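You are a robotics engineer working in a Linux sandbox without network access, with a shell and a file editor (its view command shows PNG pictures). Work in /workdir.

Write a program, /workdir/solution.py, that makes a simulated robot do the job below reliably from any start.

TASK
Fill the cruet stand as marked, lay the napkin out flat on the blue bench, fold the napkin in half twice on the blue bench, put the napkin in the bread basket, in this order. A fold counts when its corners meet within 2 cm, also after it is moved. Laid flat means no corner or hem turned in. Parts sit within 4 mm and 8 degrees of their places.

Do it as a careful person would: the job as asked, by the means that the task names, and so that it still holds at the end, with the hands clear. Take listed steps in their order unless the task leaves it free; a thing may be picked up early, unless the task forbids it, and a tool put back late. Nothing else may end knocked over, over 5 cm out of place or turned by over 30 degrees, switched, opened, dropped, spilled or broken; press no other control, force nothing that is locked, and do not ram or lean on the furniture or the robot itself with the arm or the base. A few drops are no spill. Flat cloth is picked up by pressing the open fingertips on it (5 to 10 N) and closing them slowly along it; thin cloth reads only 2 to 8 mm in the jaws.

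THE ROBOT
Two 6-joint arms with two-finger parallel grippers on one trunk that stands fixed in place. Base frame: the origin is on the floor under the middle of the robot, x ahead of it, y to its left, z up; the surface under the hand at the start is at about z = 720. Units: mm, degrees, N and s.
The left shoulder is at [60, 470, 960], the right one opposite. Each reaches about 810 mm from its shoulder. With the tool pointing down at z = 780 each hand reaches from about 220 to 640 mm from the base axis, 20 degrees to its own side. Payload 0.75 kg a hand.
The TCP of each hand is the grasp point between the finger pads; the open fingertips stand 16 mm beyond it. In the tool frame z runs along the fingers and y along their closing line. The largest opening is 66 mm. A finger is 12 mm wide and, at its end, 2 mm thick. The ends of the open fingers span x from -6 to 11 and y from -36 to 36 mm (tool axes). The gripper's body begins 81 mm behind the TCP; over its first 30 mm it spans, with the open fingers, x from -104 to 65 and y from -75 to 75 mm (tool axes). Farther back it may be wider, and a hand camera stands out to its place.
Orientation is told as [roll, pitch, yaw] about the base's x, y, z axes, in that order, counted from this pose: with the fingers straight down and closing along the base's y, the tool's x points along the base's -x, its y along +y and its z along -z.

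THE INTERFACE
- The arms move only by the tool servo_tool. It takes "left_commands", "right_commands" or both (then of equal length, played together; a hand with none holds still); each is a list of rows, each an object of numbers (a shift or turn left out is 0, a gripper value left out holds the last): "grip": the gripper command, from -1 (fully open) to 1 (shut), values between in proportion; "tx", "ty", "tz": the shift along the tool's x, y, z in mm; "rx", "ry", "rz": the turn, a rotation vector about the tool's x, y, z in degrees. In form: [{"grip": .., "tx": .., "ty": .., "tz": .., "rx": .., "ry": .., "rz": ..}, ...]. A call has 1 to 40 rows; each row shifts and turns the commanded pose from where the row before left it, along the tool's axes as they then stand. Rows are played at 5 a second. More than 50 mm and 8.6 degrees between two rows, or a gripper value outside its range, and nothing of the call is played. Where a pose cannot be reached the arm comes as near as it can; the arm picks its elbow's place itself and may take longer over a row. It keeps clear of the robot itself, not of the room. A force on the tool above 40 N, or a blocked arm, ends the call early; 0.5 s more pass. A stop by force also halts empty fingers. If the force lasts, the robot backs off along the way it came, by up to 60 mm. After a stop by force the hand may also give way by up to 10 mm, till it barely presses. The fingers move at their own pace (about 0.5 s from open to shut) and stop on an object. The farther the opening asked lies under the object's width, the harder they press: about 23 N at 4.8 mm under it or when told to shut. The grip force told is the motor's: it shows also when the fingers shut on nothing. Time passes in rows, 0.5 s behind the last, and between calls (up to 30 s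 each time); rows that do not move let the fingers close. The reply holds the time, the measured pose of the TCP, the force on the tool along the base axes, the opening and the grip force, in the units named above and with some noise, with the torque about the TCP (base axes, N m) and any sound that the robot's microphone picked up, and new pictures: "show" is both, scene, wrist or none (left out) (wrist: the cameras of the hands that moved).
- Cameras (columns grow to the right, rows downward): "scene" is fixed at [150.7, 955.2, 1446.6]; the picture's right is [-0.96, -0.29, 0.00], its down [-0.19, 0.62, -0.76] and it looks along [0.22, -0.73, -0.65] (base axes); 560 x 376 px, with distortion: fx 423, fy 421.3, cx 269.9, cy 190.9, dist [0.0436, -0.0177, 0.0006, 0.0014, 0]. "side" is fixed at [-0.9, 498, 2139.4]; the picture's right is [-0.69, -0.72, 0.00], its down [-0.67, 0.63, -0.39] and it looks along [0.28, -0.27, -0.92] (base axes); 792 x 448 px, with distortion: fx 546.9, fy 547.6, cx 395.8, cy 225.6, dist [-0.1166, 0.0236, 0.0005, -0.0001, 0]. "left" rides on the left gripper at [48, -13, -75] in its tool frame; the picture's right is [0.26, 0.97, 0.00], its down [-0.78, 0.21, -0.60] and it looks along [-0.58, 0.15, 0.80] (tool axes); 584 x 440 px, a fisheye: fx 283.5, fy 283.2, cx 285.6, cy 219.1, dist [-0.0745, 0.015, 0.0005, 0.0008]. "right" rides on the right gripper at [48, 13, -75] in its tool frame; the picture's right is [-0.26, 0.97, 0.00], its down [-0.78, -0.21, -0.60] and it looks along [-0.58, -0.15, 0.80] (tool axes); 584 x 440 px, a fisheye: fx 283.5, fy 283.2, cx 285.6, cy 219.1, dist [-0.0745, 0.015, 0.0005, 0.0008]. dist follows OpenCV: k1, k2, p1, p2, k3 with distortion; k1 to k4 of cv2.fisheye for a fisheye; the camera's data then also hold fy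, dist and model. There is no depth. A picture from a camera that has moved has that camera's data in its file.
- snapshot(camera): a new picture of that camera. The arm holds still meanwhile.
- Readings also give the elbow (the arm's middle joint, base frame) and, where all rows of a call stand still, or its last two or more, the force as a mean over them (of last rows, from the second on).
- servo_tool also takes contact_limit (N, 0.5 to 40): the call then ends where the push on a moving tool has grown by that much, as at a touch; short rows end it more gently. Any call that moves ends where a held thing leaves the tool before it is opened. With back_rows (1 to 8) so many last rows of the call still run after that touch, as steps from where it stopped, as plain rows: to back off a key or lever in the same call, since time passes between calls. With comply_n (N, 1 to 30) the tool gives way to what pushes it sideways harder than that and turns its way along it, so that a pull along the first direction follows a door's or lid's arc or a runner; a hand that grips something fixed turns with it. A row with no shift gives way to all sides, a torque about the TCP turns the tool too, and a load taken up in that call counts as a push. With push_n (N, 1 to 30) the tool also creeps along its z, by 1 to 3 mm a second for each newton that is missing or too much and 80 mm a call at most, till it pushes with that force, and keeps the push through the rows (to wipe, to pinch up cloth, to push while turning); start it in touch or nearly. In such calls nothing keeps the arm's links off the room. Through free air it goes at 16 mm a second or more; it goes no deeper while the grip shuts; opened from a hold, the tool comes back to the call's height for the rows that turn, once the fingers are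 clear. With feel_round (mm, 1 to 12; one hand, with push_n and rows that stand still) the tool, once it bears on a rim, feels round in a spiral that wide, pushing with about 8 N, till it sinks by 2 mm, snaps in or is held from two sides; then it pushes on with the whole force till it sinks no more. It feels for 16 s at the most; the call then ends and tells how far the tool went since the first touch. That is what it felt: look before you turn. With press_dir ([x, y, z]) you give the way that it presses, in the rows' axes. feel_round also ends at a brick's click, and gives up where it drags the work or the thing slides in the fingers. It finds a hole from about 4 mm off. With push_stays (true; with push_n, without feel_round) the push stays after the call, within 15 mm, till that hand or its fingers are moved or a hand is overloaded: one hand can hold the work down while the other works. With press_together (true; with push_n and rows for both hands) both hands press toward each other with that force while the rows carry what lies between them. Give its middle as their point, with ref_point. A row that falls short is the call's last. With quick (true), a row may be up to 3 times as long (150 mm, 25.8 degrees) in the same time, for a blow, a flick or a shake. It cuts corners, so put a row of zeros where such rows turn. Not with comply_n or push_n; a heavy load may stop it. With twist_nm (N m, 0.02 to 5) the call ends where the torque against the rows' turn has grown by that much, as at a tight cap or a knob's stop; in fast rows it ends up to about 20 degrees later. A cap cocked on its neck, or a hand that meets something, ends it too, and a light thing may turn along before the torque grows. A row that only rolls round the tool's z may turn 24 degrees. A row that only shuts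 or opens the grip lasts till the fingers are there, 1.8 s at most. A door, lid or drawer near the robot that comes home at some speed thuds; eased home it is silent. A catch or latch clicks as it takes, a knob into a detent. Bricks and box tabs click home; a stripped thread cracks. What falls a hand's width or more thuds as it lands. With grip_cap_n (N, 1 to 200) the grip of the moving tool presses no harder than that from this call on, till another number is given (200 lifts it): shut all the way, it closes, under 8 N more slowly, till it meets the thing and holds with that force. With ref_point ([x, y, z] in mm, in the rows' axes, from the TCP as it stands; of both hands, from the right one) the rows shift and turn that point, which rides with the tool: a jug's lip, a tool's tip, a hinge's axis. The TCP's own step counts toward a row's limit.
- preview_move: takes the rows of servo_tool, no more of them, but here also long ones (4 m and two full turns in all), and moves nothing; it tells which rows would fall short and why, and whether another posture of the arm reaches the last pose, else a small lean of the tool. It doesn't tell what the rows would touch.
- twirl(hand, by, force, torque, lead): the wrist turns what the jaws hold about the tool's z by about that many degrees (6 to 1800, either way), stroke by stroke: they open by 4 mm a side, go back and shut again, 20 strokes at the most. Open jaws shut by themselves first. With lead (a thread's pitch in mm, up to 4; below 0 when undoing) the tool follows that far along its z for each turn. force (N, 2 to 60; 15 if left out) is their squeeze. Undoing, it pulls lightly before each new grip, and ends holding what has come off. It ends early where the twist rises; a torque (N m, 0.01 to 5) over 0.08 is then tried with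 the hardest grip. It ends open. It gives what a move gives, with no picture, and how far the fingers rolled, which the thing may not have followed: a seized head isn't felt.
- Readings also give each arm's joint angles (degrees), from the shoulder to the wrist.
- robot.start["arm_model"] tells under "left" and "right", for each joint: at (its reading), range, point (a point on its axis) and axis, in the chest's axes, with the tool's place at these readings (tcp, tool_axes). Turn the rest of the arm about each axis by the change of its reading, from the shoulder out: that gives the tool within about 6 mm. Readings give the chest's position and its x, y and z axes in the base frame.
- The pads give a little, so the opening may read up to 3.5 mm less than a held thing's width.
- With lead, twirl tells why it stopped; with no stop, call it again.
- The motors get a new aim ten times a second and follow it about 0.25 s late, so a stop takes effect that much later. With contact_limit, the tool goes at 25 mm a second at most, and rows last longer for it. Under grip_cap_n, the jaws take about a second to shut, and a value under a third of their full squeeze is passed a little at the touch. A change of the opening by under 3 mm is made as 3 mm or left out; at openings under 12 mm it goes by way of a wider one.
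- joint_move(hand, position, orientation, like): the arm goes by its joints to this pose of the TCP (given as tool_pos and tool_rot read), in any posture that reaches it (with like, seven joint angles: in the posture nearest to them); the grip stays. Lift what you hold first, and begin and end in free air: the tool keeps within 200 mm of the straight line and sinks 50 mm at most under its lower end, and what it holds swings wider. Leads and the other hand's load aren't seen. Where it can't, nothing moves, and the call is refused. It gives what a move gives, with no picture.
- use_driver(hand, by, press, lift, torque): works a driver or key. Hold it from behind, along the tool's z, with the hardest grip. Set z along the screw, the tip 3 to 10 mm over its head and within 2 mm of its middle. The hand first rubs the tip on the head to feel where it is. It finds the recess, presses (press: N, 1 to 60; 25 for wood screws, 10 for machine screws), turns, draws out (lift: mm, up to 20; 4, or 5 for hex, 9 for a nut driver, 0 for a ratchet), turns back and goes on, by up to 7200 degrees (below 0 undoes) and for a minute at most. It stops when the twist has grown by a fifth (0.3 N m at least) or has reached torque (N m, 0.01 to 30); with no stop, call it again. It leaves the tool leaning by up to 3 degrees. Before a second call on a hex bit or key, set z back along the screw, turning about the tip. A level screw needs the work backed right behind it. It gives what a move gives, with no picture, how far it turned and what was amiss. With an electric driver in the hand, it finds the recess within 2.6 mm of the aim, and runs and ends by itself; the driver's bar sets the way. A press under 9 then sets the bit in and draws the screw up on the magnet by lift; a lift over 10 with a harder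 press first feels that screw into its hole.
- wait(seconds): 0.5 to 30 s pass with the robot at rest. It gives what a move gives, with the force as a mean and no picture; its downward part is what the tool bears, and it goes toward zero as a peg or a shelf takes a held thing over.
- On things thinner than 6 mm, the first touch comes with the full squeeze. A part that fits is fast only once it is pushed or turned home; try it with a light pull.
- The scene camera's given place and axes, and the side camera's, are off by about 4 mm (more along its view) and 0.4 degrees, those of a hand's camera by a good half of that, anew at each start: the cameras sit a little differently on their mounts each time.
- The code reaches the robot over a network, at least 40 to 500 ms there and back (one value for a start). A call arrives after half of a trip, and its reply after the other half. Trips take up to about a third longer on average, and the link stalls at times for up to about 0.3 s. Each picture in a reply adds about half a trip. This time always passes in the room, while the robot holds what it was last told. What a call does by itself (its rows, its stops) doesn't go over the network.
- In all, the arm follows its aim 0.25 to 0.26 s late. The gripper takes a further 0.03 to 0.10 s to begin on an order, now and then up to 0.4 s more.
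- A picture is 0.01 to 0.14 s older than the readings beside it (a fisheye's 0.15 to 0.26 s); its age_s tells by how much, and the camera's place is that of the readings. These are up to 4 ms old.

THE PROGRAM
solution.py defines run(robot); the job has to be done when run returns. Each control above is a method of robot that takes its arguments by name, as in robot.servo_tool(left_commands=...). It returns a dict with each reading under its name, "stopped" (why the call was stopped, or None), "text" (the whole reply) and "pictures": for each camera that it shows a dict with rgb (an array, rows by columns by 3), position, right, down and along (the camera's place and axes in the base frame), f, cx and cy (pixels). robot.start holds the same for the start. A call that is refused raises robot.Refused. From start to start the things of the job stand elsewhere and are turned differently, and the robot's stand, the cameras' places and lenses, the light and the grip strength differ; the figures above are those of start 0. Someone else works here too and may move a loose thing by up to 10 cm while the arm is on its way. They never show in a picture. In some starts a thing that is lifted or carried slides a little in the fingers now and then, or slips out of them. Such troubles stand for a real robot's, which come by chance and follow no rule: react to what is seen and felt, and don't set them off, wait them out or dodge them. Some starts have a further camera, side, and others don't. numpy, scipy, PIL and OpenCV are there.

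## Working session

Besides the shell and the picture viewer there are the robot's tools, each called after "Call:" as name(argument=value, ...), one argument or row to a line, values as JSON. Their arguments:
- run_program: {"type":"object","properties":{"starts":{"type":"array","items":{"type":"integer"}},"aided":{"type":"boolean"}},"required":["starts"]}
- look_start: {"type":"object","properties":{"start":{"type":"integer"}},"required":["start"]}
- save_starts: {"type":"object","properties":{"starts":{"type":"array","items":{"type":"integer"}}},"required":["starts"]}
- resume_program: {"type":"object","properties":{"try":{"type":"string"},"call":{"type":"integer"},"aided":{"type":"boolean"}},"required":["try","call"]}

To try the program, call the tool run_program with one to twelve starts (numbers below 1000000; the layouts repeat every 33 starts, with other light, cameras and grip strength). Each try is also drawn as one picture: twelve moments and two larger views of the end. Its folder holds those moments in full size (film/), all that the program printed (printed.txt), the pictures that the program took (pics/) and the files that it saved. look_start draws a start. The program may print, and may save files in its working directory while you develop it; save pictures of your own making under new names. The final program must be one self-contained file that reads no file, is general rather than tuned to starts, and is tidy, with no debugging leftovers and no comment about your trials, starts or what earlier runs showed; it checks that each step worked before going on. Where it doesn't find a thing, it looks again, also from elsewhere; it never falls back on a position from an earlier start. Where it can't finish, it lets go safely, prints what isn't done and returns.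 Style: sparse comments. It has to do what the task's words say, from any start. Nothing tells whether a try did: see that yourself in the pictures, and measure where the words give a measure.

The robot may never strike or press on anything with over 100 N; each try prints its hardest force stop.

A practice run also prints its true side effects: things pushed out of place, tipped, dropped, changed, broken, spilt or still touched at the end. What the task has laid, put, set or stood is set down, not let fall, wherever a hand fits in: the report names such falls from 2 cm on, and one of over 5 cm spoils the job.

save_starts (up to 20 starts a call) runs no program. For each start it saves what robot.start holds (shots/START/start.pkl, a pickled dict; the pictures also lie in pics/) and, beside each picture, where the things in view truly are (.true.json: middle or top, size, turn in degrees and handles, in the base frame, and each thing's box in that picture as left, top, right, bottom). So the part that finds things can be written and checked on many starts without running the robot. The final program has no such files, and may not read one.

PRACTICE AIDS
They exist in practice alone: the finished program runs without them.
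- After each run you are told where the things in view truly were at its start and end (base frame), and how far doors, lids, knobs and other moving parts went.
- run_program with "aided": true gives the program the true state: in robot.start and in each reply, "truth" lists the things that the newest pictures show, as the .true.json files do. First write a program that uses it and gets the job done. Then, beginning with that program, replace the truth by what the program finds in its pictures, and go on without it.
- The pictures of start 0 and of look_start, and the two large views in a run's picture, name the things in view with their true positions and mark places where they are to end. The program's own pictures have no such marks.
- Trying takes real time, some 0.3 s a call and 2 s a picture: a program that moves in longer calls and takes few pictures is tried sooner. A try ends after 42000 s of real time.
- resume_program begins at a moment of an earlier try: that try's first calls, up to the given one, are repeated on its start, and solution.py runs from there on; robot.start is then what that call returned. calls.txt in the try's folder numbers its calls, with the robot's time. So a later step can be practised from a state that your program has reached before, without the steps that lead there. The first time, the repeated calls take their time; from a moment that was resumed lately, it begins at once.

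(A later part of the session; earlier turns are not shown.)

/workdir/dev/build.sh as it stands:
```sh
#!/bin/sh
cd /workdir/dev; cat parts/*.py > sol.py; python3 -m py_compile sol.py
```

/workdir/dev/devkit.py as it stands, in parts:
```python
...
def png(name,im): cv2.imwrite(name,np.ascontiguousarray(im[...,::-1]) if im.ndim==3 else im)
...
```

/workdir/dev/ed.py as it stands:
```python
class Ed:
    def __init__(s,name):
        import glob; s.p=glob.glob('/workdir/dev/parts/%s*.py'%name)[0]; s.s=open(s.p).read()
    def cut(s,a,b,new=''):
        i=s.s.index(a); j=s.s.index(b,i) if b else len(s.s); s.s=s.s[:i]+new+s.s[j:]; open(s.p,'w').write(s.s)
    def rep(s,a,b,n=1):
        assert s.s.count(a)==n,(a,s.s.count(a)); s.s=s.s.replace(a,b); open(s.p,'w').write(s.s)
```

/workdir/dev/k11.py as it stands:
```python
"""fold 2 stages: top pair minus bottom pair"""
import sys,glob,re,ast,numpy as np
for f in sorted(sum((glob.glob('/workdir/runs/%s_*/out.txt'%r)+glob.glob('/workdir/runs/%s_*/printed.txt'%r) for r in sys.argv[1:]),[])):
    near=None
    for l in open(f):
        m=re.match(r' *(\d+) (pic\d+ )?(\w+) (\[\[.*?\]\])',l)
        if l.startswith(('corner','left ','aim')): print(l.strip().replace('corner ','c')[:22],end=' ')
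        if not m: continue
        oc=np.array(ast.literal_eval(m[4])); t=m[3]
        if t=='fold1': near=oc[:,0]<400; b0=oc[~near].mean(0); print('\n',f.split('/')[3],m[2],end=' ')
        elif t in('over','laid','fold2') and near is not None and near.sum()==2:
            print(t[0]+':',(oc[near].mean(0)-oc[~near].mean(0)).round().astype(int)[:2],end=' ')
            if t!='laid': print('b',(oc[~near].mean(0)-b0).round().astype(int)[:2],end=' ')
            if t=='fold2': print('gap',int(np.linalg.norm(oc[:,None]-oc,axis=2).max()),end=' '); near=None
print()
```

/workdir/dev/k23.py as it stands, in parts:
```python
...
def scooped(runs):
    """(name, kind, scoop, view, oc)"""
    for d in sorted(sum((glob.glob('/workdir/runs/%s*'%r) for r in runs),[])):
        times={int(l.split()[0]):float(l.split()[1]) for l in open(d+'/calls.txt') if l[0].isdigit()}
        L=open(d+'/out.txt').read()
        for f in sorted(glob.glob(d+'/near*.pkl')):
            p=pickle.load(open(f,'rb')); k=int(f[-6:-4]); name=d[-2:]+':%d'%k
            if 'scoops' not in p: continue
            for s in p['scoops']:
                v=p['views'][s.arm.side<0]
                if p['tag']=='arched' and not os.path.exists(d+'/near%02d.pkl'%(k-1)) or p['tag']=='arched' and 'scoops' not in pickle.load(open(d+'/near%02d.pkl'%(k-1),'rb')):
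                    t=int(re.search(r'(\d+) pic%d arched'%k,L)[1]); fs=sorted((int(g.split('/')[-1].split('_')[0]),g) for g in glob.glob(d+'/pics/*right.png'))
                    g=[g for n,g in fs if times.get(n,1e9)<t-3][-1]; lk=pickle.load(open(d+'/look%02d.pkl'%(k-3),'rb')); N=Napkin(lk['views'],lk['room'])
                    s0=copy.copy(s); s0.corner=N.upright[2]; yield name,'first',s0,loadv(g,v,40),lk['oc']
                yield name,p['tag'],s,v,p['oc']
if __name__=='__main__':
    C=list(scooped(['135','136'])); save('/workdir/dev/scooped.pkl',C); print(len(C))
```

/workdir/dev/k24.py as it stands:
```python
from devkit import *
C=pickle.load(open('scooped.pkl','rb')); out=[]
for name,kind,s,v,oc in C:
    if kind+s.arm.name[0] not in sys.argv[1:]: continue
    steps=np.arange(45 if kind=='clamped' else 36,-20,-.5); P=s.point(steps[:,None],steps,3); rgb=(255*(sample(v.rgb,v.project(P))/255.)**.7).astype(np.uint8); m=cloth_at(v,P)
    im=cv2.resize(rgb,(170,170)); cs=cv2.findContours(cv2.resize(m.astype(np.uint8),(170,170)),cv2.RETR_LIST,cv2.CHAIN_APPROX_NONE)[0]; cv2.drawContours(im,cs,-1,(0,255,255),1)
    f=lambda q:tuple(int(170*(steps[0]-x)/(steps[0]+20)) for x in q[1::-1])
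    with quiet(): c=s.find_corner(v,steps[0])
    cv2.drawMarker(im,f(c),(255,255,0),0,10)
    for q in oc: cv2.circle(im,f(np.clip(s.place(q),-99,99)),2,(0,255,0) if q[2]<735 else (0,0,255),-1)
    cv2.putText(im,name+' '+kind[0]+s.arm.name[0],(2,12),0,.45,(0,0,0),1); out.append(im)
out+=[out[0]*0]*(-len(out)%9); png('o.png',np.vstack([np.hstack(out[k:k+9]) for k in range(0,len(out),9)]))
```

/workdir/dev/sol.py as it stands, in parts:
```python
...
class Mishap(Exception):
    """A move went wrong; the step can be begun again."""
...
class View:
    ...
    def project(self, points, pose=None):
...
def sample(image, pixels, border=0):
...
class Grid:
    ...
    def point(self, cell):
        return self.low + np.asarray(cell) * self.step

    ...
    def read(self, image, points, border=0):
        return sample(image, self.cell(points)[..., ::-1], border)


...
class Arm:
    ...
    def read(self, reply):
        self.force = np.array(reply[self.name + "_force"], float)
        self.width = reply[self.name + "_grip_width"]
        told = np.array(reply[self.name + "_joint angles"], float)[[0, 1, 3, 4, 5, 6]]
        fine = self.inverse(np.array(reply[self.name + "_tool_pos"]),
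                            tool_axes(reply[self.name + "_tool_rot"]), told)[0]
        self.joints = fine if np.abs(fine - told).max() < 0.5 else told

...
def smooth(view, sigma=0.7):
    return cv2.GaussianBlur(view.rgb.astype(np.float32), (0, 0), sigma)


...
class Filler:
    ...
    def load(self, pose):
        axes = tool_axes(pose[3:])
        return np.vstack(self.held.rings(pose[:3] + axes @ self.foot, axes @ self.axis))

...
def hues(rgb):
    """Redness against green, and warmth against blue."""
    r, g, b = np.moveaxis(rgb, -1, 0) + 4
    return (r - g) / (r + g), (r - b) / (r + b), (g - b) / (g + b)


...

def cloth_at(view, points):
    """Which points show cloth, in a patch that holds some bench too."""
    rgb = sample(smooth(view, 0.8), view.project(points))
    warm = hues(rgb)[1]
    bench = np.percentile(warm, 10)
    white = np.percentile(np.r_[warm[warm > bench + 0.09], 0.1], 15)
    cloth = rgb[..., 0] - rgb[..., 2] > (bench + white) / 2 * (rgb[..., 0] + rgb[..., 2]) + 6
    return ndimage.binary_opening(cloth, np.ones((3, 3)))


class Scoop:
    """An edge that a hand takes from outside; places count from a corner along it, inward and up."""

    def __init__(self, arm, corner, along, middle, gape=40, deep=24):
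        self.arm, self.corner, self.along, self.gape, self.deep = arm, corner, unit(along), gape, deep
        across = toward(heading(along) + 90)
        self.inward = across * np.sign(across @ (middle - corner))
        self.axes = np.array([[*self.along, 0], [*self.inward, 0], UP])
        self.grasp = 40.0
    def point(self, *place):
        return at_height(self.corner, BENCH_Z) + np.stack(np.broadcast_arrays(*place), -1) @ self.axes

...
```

View /workdir/dev/o.png

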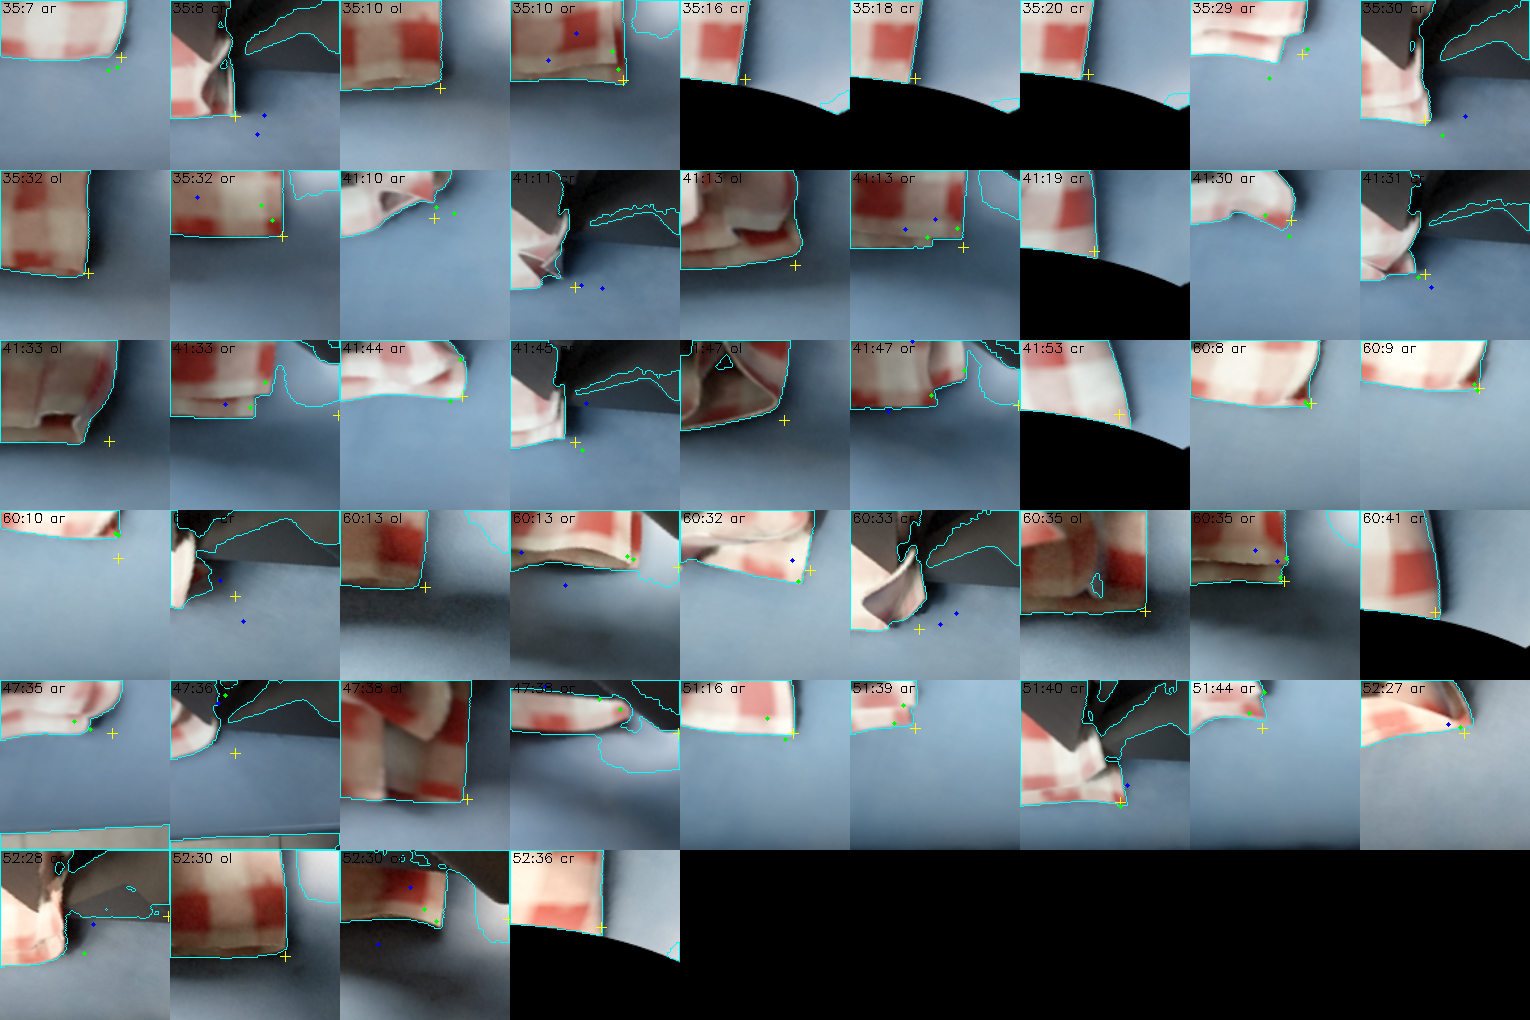

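```bash
cd /workdir/dev; cat > k25.py <<'E'
from devkit import *
C=pickle.load(open('scooped.pkl','rb')); out=[]
want=['41:33or','41:47or','60:13or','47:38or','52:30or','52:30ol','52:28cr','60:33cr','47:35ar','35:7ar','60:8ar','52:27ar','51:44ar','41:11cr']
for name,kind,s,v,oc in C:
    if name+kind[0]+s.arm.name[0] not in want: continue
    steps=np.arange(45 if kind=='clamped' else 36,-20,-.5); P=s.point(steps[:,None],steps,3); raw=sample(smooth(v,.8),v.project(P)); rgb=(255*(raw/255.)**.7).astype(np.uint8)
    red,warm,yel=hues(raw); im=cv2.resize(rgb,(380,380))
    for i in range(6,len(steps),13):
        for j in range(3,len(steps)-5,13):
            cv2.putText(im,'%d'%(100*warm[i,j]),(int(j*380/len(steps)),int(i*380/len(steps))+4),0,.42,(0,255,0) if raw[i,j].mean()<110 else (0,0,0),1)
    out.append(im)
out=out[:12]; out+=[out[0]*0]*(-len(out)%4); png('o.png',np.vstack([np.hstack(out[k:k+4]) for k in range(0,len(out),4)]))
E
python3 k25.py
```

```text
(no output)
```

View /workdir/dev/o.png

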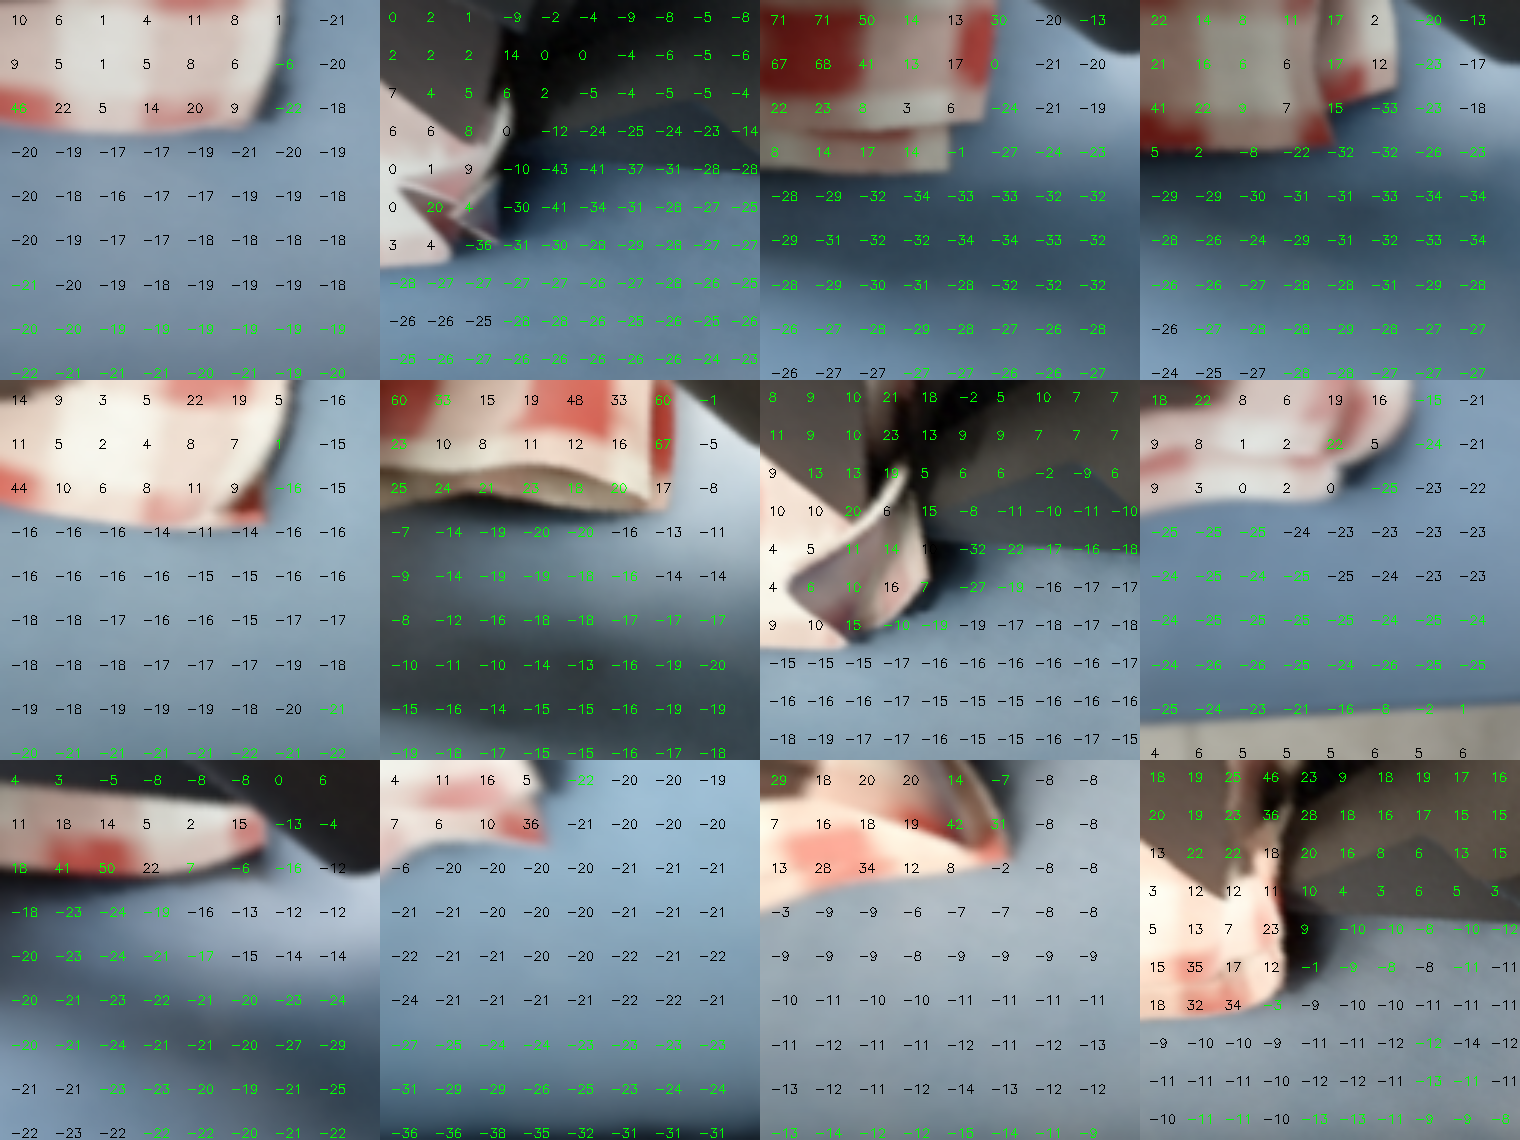

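```bash
cd /workdir/runs/136_start51*; ls | head -80 | tr '\n' ' '; ls pics | tail -12 | tr '\n' ' '; grep -n -E "corner|arched|mouth" out.txt | head -20; grep -c snapshot calls.txt; ls pics/*.png | wc -l; sed -n 1,5p calls.txt | cut -c1-200; cd /workdir/dev; grep -n "def blind" -A22 parts/*.py | cut -c1-170; grep -n "def loadv" -A10 devkit.py
```

```text
args14.pkl args15.pkl args37.pkl args38.pkl args42.pkl args43.pkl calls.txt ck_1040.8_look.19.pkl ck_106.1_begun.pkl ck_1069.8_look.20.pkl ck_1131.9_look.21.pkl ck_1158.9_look.22.pkl ck_1211.2_look.23.pkl ck_1238.2_look.24.pkl ck_1297.5_look.25.pkl ck_1324.7_look.26.pkl ck_1420.2_look.31.pkl ck_1519.0_fold1.36.pkl ck_1608.5_fold1.41.pkl ck_1696.4_look.45.pkl ck_400.8_filled.pkl ck_451.8_room.pkl ck_459.4_look.0.pkl ck_511.0_look.1.pkl ck_566.6_look.2.pkl ck_619.5_look.3.pkl ck_642.7_look.4.pkl ck_708.2_look.6.pkl ck_736.3_look.7.pkl ck_756.2_look.8.pkl ck_856.5_fold1.13.pkl ck_934.1_look.17.pkl ck_983.4_look.18.pkl film film.png look00.pkl look01.pkl look02.pkl look03.pkl look04.pkl look06.pkl look07.pkl look08.pkl look13.pkl look17.pkl look18.pkl look19.pkl look20.pkl look21.pkl look22.pkl look23.pkl look24.pkl look25.pkl look26.pkl look31.pkl look36.pkl look41.pkl look45.pkl near05.pkl near09.pkl near10.pkl near11.pkl near12.pkl near14.pkl near15.pkl near16.pkl near27.pkl near28.pkl near29.pkl near30.pkl near32.pkl near33.pkl near34.pkl near35.pkl near37.pkl near38.pkl near39.pkl near40.pkl near42.pkl near43.pkl 978_right.json 978_right.png 982_right.json 982_right.png 987_left.json 987_left.png 988_right.json 988_right.png 989_side.json 989_side.png 990_right.json 990_right.png 150:RESULT fold1 17 True the napkin's corners do not meet
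151:corner [ 3.5 -0.5]
152: 891 pic16 arched [[564, -70, 1], [259, -76, 1], [252, -82, 2], [553, -81, 1]] 0.47 top 21 gaps [9, 15]
153:mouth [19.1 -2.7  4.1] 52.066338808295924 10.936118538379166
234:RESULT fold1 9 True the napkin's corners do not meet
235:corner [  2.5 -19.5]
236:1550 pic39 arched [[253, -77, 0], [559, -77, 1], [567, -80, 5], [259, -80, 1]] 0.5 top 19 gaps [9, 6]
237:mouth [22.2 15.5  3.1] 51.21868777701514 4.075351345899472
242:corner [-2.   6.5]
253:RESULT fold1 10 True the napkin's corners do not meet
254:corner [  1.  -19.5]
255:1644 pic44 arched [[255, -84, 1], [552, -83, 1], [561, -86, 5], [262, -89, 5]] 0.48 top 19 gaps [10, 9]
256:mouth [24.2 15.   0.6] 54.16822830914487 5.35000593698377
274:    corners = sorted(self.see().corners, key=lambda corner: norm(corner.tip - tip))
214
218
1 2.7 s servo_tool
2 4.4 s servo_tool
3 5.8 s wait
4 6.2 s snapshot
5 10.4 s servo_tool
parts/20_stand.py:17:def blind(view, margin=6):
parts/20_stand.py-18-    """Where a picture shows the hand's own fingers, or nothing."""
parts/20_stand.py-19-    mask = np.zeros(view.rgb.shape[:2], np.uint8)
parts/20_stand.py-20-    if view.arm:
parts/20_stand.py-21-        position, axes = view.tool
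parts/20_stand.py-22-        for sign in (1, -1):
parts/20_stand.py-23-            sections = finger_outline(view.width, sign)
parts/20_stand.py-24-            for a, b in zip(sections, sections[1:]):
parts/20_stand.py-25-                steps = np.linspace(a, b, 4)
parts/20_stand.py-26-                for k in range(3):
parts/20_stand.py-27-                    paint_hull(mask, view, steps[k:k + 2].reshape(-1, 3) @ axes.T + position)
parts/20_stand.py-28-        mask[norm(np.stack(np.indices(mask.shape)[::-1], -1) - view.middle) > view.focal[0]] = 1
parts/20_stand.py-29-        mask[int(view.middle[1] + 0.62 * view.focal[1]):] = 1
parts/20_stand.py-30-        mask = cv2.dilate(mask, disc(margin))
parts/20_stand.py-31-    mask[:2] = mask[-2:] = mask[:, :2] = mask[:, -2:] = 1
parts/20_stand.py-32-    return mask
parts/20_stand.py-33-
parts/20_stand.py-34-
parts/20_stand.py-35-def edge_normals(view, points, tangents, outward, pose=None):
parts/20_stand.py-36-    pixels = view.project(points, pose)
parts/20_stand.py-37-    along = view.project(points + 0.5 * tangents, pose) - pixels
parts/20_stand.py-38-    normals = unit(along[..., ::-1] * [1, -1])
parts/20_stand.py-39-    side = np.sum(normals * (view.project(points + 0.5 * outward, pose) - pixels), -1)
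250:def loadv(f,ref,width=66):
251-    """a picture of the run's pics folder as a View; ref = any View of that arm"""
252-    import json
253-    p=json.load(open(f[:-4]+'.json')); p['rgb']=np.ascontiguousarray(cv2.imread(f)[...,::-1]); v=View(p); a=copy.copy(ref.arm)
254-    p0,r0=ref.told_tool; R=v.told[1]@(r0.T@ref.told[1]).T; P=v.told[0]-R@r0.T@(ref.told[0]-p0)
255-    ang=tool_angles(R); e=a.errors; a.errors=e*0; q=a.posture(np.r_[P,ang])[0]; a.errors=e; a.joints=q; a.width=width
256-    return View(p,a)
```

```bash
cd /workdir/runs/136_start51*; awk '$2>1530 && $2<1556' calls.txt | grep -n snapshot; ls pics | grep png | awk -F_ '$1>1500 && $1<1800' | sort -n | tr '\n' ' '; tail -2 calls.txt; ls pics | grep png | sort -n | tail -3
```

```text
3:911 1532.3 s snapshot
6:914 1535.9 s snapshot
10:918 1543.8 s snapshot
15:923 1550.7 s snapshot
16:924 1551.3 s snapshot
17:925 1551.9 s snapshot
18:926 1552.5 s snapshot
1022 1694.7 s snapshot
1023 1696.4 s wait
1086_left.png
1087_right.png
1088_side.png
```

```bash
cd /workdir/runs/136_start51*; ls pics | grep png | sort -n | tail -42 | tr '\n' ' '; python3 - <<'E'
import cv2,numpy as np,glob
fs=sorted(glob.glob('pics/*.png'),key=lambda f:int(f.split('/')[-1].split('_')[0]))
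fs=[f for f in fs if not f.startswith('pics/000')]
T=[float(l.split()[1]) for l in open('calls.txt') if 'snapshot' in l]
print(len(fs),len(T))
sel=[f for f,t in zip(fs,T) if 1543<t<1545 or 1636<t<1640 or 883<t<886]; print(sel)
cv2.imwrite('/workdir/dev/o.png',np.hstack([cv2.imread(f) for f in sel]))
E
```

```text
944_left.png 945_right.png 949_left.png 950_right.png 951_side.png 963_left.png 964_right.png 965_side.png 969_right.png 972_right.png 975_right.png 978_right.png 982_right.png 987_left.png 988_right.png 989_side.png 990_right.png 1005_side.png 1008_side.png 1014_left.png 1015_right.png 1016_side.png 1017_right.png 1020_right.png 1021_side.png 1029_left.png 1030_right.png 1031_side.png 1035_right.png 1038_right.png 1041_right.png 1044_right.png 1048_right.png 1056_left.png 1057_right.png 1058_side.png 1059_right.png 1073_side.png 1076_side.png 1086_left.png 1087_right.png 1088_side.png 214 214
['pics/982_right.png']
```

View /workdir/dev/o.png

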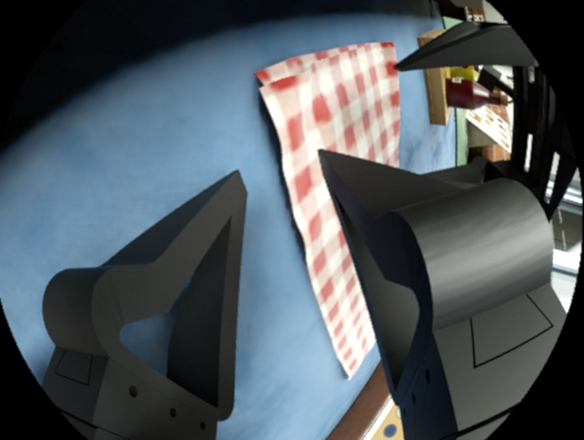

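```bash
cd /workdir/dev; cp -r parts parts_136; python3 - <<'E'
from ed import Ed
e=Ed('75')
e.cut('def cloth_at','class Scoop','''def cloth_at(view, points):
    """Which points show cloth, in a patch that holds some bench too."""
    pixels = view.project(points)
    rgb = sample(smooth(view, 0.8), pixels)
    red, warm, _ = hues(rgb)
    least = max(np.percentile(warm, 10) + 0.12, -0.05)
    cloth = (rgb[..., 0] - rgb[..., 2] > least * (rgb[..., 0] + rgb[..., 2]) + 6) & (rgb[..., 0] > 0.25 * rgb.max())
    patches, count = ndimage.label(ndimage.binary_opening(cloth, np.ones((3, 3))))
    if not count:
        raise Mishap("the napkin's hem was not found")
    return patches == 1 + np.argmax(ndimage.sum(red, patches, 1 + np.arange(count)))


''')
s=open('k23.py').read()
s=s.replace("fs=sorted((int(g.split('/')[-1].split('_')[0]),g) for g in glob.glob(d+'/pics/*right.png'))","fs=[g for n,g in sorted((int(g.split('/')[-1].split('_')[0]),g) for g in glob.glob(d+'/pics/*.png')) if n]; T=[float(l.split()[1]) for l in open(d+'/calls.txt') if 'snapshot' in l]")
s=s.replace("g=[g for n,g in fs if times.get(n,1e9)<t-3][-1]","g=[g for n,g in zip(T,fs) if n<t-3 and 'right' in g][-1]")
open('k23.py','w').write(s)
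E
./build.sh; python3 k23.py; python3 k24.py firstr overr overl archedr clampedr
```

```text
88
```

View /workdir/dev/o.png

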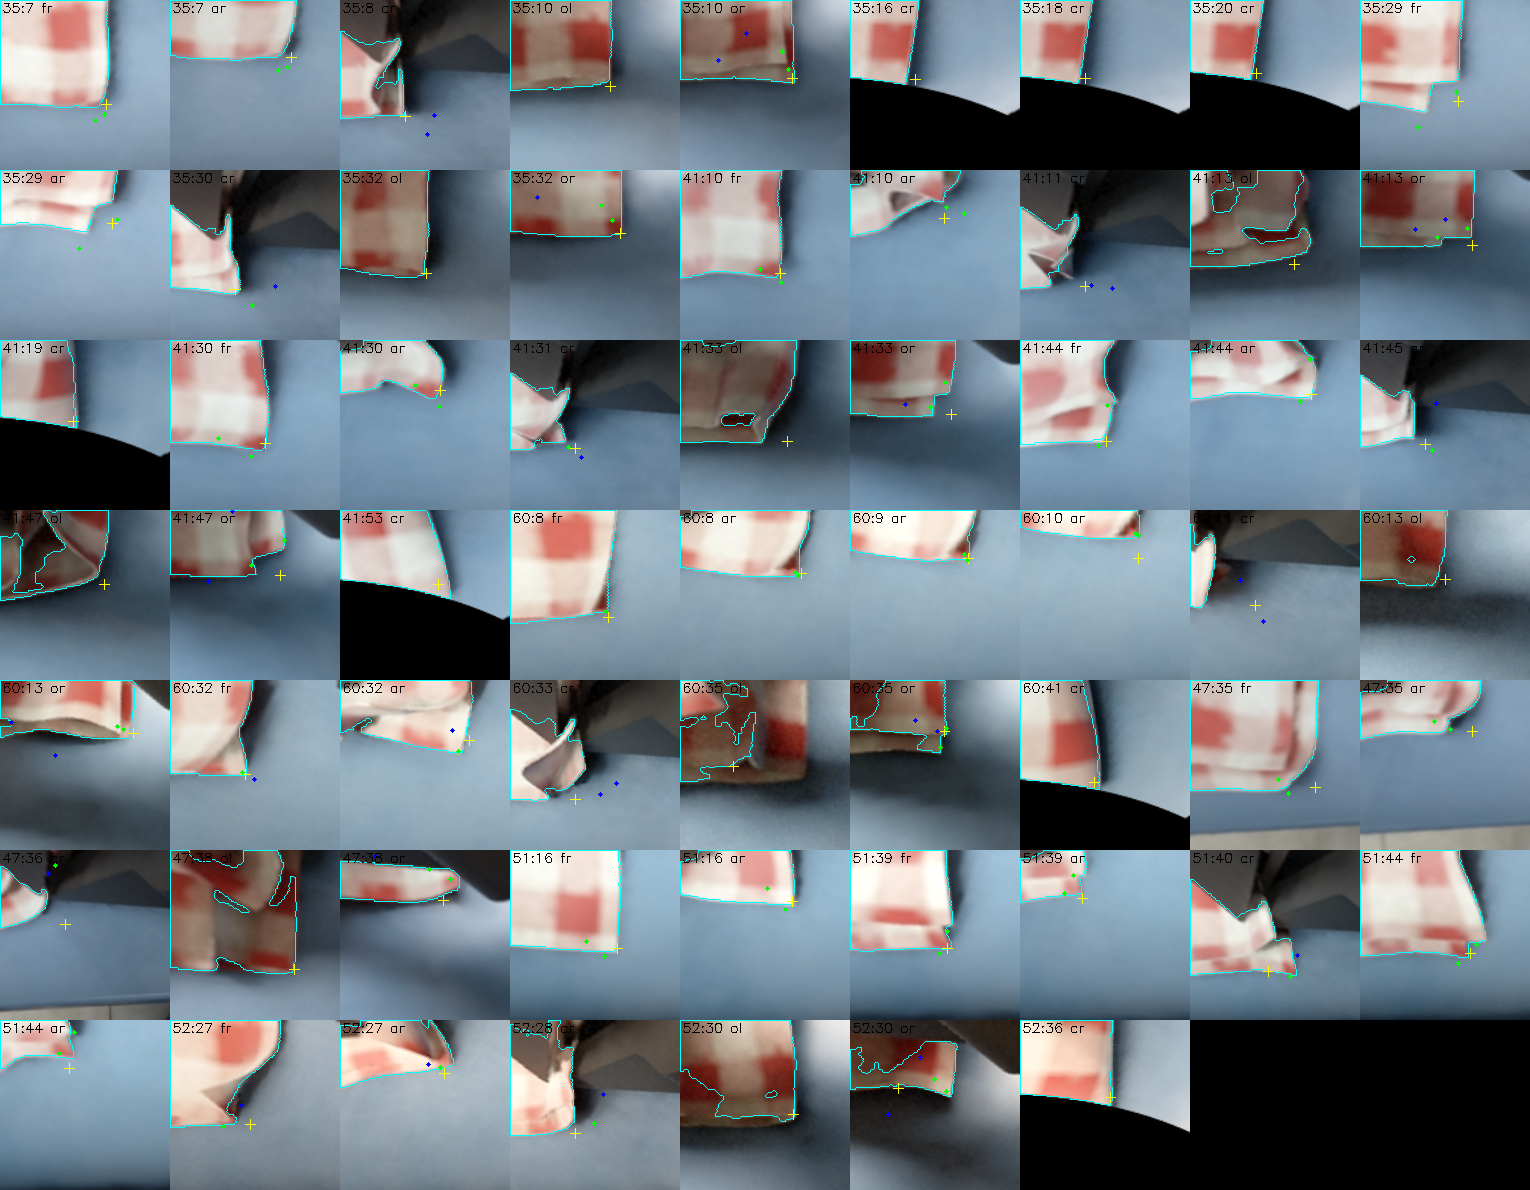

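```bash
cd /workdir/dev; python3 - <<'E'
from ed import Ed
e=Ed('75')
e.rep('''    cloth = (rgb[..., 0] - rgb[..., 2] > least * (rgb[..., 0] + rgb[..., 2]) + 6) & (rgb[..., 0] > 0.25 * rgb.max())
''','''    cloth = rgb[..., 0] - rgb[..., 2] > least * (rgb[..., 0] + rgb[..., 2]) + 6
    cloth &= rgb[..., 0] > 0.2 * rgb[cloth].max(initial=0)
''')
e.rep('''    pixels = view.project(points)
    rgb = sample(smooth(view, 0.8), pixels)
    red, warm''','''    rgb = sample(smooth(view, 0.8), view.project(points))
    red, warm''')
E
./build.sh; python3 k24.py overr overl clampedr; sed -n 1,60p k22.py; grep -n "def between_hands" -A16 parts/*.py | cut -c1-170
```

```text
from devkit import *
import sol,re,io,inspect
def gap2(arms):
    clouds=[(hand_points(a,a.goal,round(a.width)),link_points(a,a.goal)) for a in arms]
    return min(cKDTree(a).query(b)[0].min()-30*(i+j) for (i,a),(j,b) in itertools.product(enumerate(clouds[0]),enumerate(clouds[1])))
def mock(ck,trace=None):
    g=Rig.__new__(Rig); g.arms=[copy.copy(a) for a in ck['arms']]; g.left,g.right=g.arms; room=ck['room']; W={}
    def play(paths,grips=None,pressing=False,**k):
        f=[f for f in inspect.stack(0)[1:7] if f.function not in('move','travel','together','jaws','work_jaws','<lambda>')][0]; who=f.function; w=999
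        n=len(next(iter(paths.values())))
        for i in range(n):
            for a,p in paths.items():
                a.goal=np.array(p[i]); a.joints,sp=a.solve(a.goal,a.joints)
                if grips and a in grips: a.grip=float(np.broadcast_to(grips[a],n)[i]); a.width=max(33*(1-a.grip),2)
                if trace or i%3==0 or i==n-1: w=np.minimum(w,[sp,abs(a.joints[4]),room.clearance(a,a.goal,a.width),gap2(g.arms)])
        W[who]=np.minimum(W.get(who,999),w)
        if trace and who in trace: print(who,f.lineno,[a.name[0] for a in paths],w.round(),[a.joints[3:].round() for a in g.arms],tip_of(g.right.goal).round(),file=sys.stderr)
    g.play=play; g.look=lambda a:None; g.settle=lambda *a:None
    S=Survey.__new__(Survey); S.rig=g; S.room=room; H=Hands(g,S); K=Folder(H); K.debug=H.debug=lambda *a:None
    H.touch_down=lambda poses,f=0:(g.move({a:[p] for a,p in poses.items()}),poses)[1]
    Scoop.find_corner=lambda *a:np.zeros(2); Scoop.edge=lambda *a:np.zeros((3,3)); sol.mouth=lambda e:(52,4); K.has_all=lambda s:True
    return g,H,K,W
def strips(runs,tag='fold1'):
    for d in sorted(sum((glob.glob('/workdir/runs/%s*'%r) for r in runs),[])):
        for f in sorted(glob.glob(d+'/ck_*_%s.*.pkl'%tag)):
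            k=int(f.split('.')[-2]); ck=pickle.load(open(f,'rb')); lk=pickle.load(open(d+'/look%02d.pkl'%k,'rb'))
            yield d[-2:]+':%d'%k,ck,Napkin(lk['views'],ck['room'])
if __name__=='__main__':
  for name,ck,N in strips(sys.argv[1:2]):
    if name!=sys.argv[2]: continue
    g,H,K,W=mock(ck,('take_hems','take_end','unload','clamp'))
    with contextlib.redirect_stdout(io.StringIO()):
        for k in (2,3):
            for p in H.stereo_poses(g.right,N.upright[k]): H.survey.see(g.right,p)
        K.fold_over(N,0)
    print(name,round(ck['room'].ledge[0]),N.upright[2:,0].round(),{k:v.round().astype(int).tolist() for k,v in W.items()})
parts/30_room.py:140:def between_hands(arms, poses, width):
parts/30_room.py-141-    clouds = [(hand_points(arm, pose, width), link_points(arm, pose)) for arm, pose in zip(arms, poses)]
parts/30_room.py-142-    return min(cKDTree(a).query(b)[0].min() - 30 * (i + j) - 4
parts/30_room.py-143-               for (i, a), (j, b) in itertools.product(enumerate(clouds[0]), enumerate(clouds[1])))
parts/30_room.py-144-
parts/30_room.py-145-
parts/30_room.py-146-def tip_of(pose):
parts/30_room.py-147-    return pose[:3] + TIP * tool_axes(pose[3:])[:, 2]
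parts/30_room.py-148-
parts/30_room.py-149-
parts/30_room.py-150-def tipped(tip, axes, yaw):
parts/30_room.py-151-    """The pose with the fingertips at a point, its yaw near the given one."""
parts/30_room.py-152-    angles = tool_angles(axes)
parts/30_room.py-153-    angles[2] = yaw + wrap(angles[2] - yaw)
parts/30_room.py-154-    return np.r_[tip - TIP * axes[:, 2], angles]
parts/30_room.py-155-
parts/30_room.py-156-
```

View /workdir/dev/o.png

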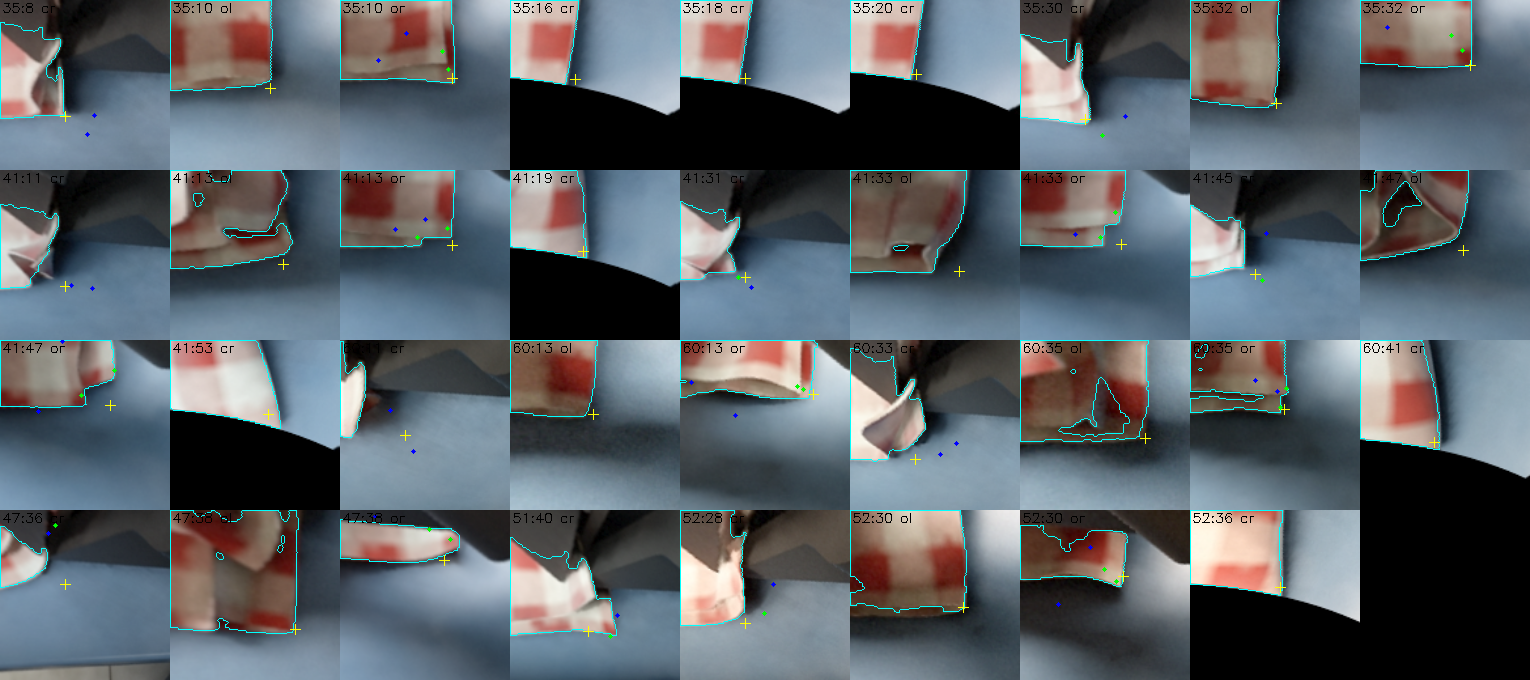

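```bash
cd /workdir/dev; python3 k22.py 136_start51 51:36 2>&1 | cut -c1-170 | awk 'NR<8 || NR>12'; grep -n -i -E "stop|force|OFF" ../runs/13[56]_start*/out.txt | grep -v -E "off 0|off 30" | cut -c1-220 | head -30; python3 k11.py 136 | grep o: | cut -c1-230 | head -40
```

```text
take_end 2841 ['r', 'l'] [ 26.  24.  18. 119.] [array([ 59.,  24., -84.]), array([104.,  29., -96.])] [ 269. -103.  785.]
take_hems 2759 ['r', 'l'] [33. 19. 14. 51.] [array([ 68.,  19., -91.]), array([122.,  42., -73.])] [269. -96. 745.]
take_hems 2761 ['r', 'l'] [26. 18. 12. 38.] [array([ 73.,  18., -95.]), array([123.,  43., -75.])] [ 269. -100.  737.]
take_hems 2763 ['l'] [25. 17. 21. 42.] [array([ 76.,  17., -98.]), array([123.,  43., -75.])] [ 269. -100.  737.]
take_hems 2765 ['l'] [24. 18. 25. 40.] [array([ 72.,  19., -96.]), array([123.,  43., -75.])] [ 269. -100.  737.]
take_hems 2774 ['l'] [24. 18. 25. 10.] [array([ 75.,  18., -97.]), array([122.,  38., -67.])] [285. -47. 729.]
take_hems 2777 ['r'] [29. 38. -1.  4.] [array([ 75.,  18., -97.]), array([130.,  39., -72.])] [254. -46. 730.]
take_end 2845 ['r'] [31. 37.  0. 77.] [array([ 72.,  21., -99.]), array([129.,  40., -73.])] [255. -55. 730.]
clamp 2749 ['l'] [ 32.  40.  10. 101.] [array([132.,  40., -76.]), array([129.,  40., -73.])] [255. -55. 730.]
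clamp 2750 ['l'] [ 29.  40.  -6. 104.] [array([134.,  42., -80.]), array([129.,  40., -73.])] [255. -55. 730.]
51:36 710 [229. 575.] {'go': [3, 69, 34, 57], 'take_end': [26, 24, 0, 77], 'take_hems': [24, 17, -1, 1], 'slide_in': [29, 38, 2, 6], 'unload': [24, 18, 25, 2], 'clamp': [
../runs/135_start35/out.txt:13:off [-1.8 -0.9  4.4]
../runs/135_start35/out.txt:16:off [0.3 0.1 5. ]
../runs/135_start35/out.txt:30:off [-0.1  0.3  5.1]
../runs/135_start35/out.txt:44:off [ 0.8 -0.4  5.3]
../runs/135_start35/out.txt:47:off [-0.1 -0.2  4.8]
../runs/135_start35/out.txt:61:off [-0.1  0.1  4.8]
../runs/135_start35/out.txt:75:off [-0.9  0.4  4.6]
../runs/135_start35/out.txt:78:off [-0.7 -0.8  5.1]
../runs/135_start35/out.txt:138:OFF right 739.8 [ 537.5  -68.3  762.9  -46.    10.9 -170.4] [-2.6  6.   4.8 -0.6  0.8  0.8] 11 left joints allow a turn about the tool's z of: [320.0, -20.0] / right joints allow a turn ab
../runs/135_start35/out.txt:144:OFF left 755.3 [540.4  69.1 763.5  46.   10.9 169.8] [ 6.9 11.7 -4.8 -0.9 -0.1  0.9] 10 left joints allow a turn about the tool's z of: [330.0, -20.0]
../runs/135_start35/out.txt:145:OFF right 759.0 [ 541.9  -69.9  742.9  -46.    10.9 -170.4] [  9.5 -14.2  -0.1   0.4   0.2  -1. ] 8 right joints allow a turn about the tool's z of: [20.0, -330.0]
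../runs/135_start35/out.txt:151:OFF right 788.2 [ 604.9 -165.6  839.3    0.   -13.5   37.3] [ 1.7 -0.9 20.6 -0.4 -0.2  0.6] 14 right joints allow a turn about the tool's z of: [180.0, -160.0]
../runs/135_start35/out.txt:152:OFF right 792.6 [501.8 -30.4 839.3   0.  -13.5  37.3] [ 1.5  0.9 18.1 -0.1 -0.   0. ] 14 right joints allow a turn about the tool's z of: [160.0, -180.0]
../runs/135_start35/out.txt:230:OFF left 1348.0 [539.3  89.1 762.9  46.   10.9 169.2] [ -5.7 -11.9   7.7   1.2   0.9  -1.2] 11 left joints allow a turn about the tool's z of: [320.0, -20.0] / right joints allow a turn ab
../runs/135_start35/out.txt:231:OFF right 1348.0 [ 536.5  -69.7  762.9  -46.    10.9 -171.6] [-4.   8.2  6.2 -0.9  0.2  0.2] 12 left joints allow a turn about the tool's z of: [320.0, -20.0] / right joints allow a turn a
../runs/135_start35/out.txt:232:OFF left 1349.1 [539.3  89.1 762.9  46.   10.9 169.2] [-4.4 -9.7  4.3  0.4  0.1 -0.3] 11 left joints allow a turn about the tool's z of: [320.0, -20.0] / right joints allow a turn about th
../runs/135_start35/out.txt:233:OFF right 1349.1 [ 536.5  -69.7  762.9  -46.    10.9 -171.6] [-3.8  8.9  5.  -0.8  0.4  0.4] 12 left joints allow a turn about the tool's z of: [320.0, -20.0] / right joints allow a turn a
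../runs/135_start35/out.txt:234:OFF left 1350.2 [539.3  89.1 762.9  46.   10.9 169.2] [-5.8 -9.4  3.8  0.4  0.1 -1. ] 11 left joints allow a turn about the tool's z of: [320.0, -20.0] / right joints allow a turn about th
../runs/135_start35/out.txt:235:OFF right 1350.2 [ 536.5  -69.7  762.9  -46.    10.9 -171.6] [-4.6  7.1  3.3 -0.3 -0.1  0.4] 12 left joints allow a turn about the tool's z of: [320.0, -20.0] / right joints allow a turn a
../runs/135_start35/out.txt:241:OFF left 1365.0 [547.1  51.3 763.5  46.   10.9 169.2] [17.5 26.1 -7.6 -1.5 -0.   2. ] 6 left joints allow a turn about the tool's z of: [330.0, -10.0]
../runs/135_start35/out.txt:242:OFF right 1368.9 [ 536.4  -70.7  742.9  -46.    10.9 -171.6] [ 17.9 -28.7  -4.    1.5   0.5  -1.5] 9 right joints allow a turn about the tool's z of: [20.0, -320.0]
../runs/135_start38/out.txt:12:off [-0.4  0.6  3.7]
../runs/135_start38/out.txt:26:off [-0.3  0.1  4.7]
../runs/135_start38/out.txt:40:off [-0.5 -0.4  5. ]
../runs/135_start38/out.txt:54:off [-0.1 -0.3  6.2]
../runs/135_start38/out.txt:68:off [1.  0.3 3.8]
../runs/135_start38/out.txt:71:off [-0.2  0.2  3.8]
../runs/135_start38/out.txt:117:OFF left 589.3 [ 406.4   -5.6  750.9    0.    -6.  -126.9] [-3.5  3.4 -8.1 -0.9  0.2  0.3] 6 left joints allow a turn about the tool's z of: [90.0, -250.0] / right joints allow a turn abou
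../runs/135_start38/out.txt:144:OFF right 845.2 [ 650.2 -130.4 1034.3   44.   -10.6  -49.3] [-0.9  2.   7.9  0.5 -0.2  0.2] 22 left joints allow a turn about the tool's z of: [60.0, -290.0] / right joints allow a turn ab
../runs/135_start38/out.txt:161:OFF left 949.8 [555.1  63.1 746.2 -11.7 -13.8   1.4] [ 2.4 -2.5  9.1 -0.6 -0.7 -0.1] 6 left joints allow a turn about the tool's z of: [210.0, -130.0] / right joints allow a turn about the
 136_start47 pic32  c[ 0.  -5.5] c[17. 27.] c[ 4. 17.] left -10.0817509292039 o: [-38  88] b [-19   0] c[-3.5 -6. ] c[ 18.5 -19.5] l: [-38  90] l: [-37  88] f: [-28  88] b [-20  -2] gap 176 aim 136 1.0 aim 126 0.97 aim 144 0.98 ai
 136_start52 pic24  c[1.5 9. ] c[ 19.  -19.5] c[-0.5  7. ] left 24.97736486488225 o: [ 0 12] b [-6 -1] c[ 1. -2.] c[ 13.  -19.5] l: [ 4 10] l: [4 8] f: [12  2] b [-5 -2] gap 24 
```

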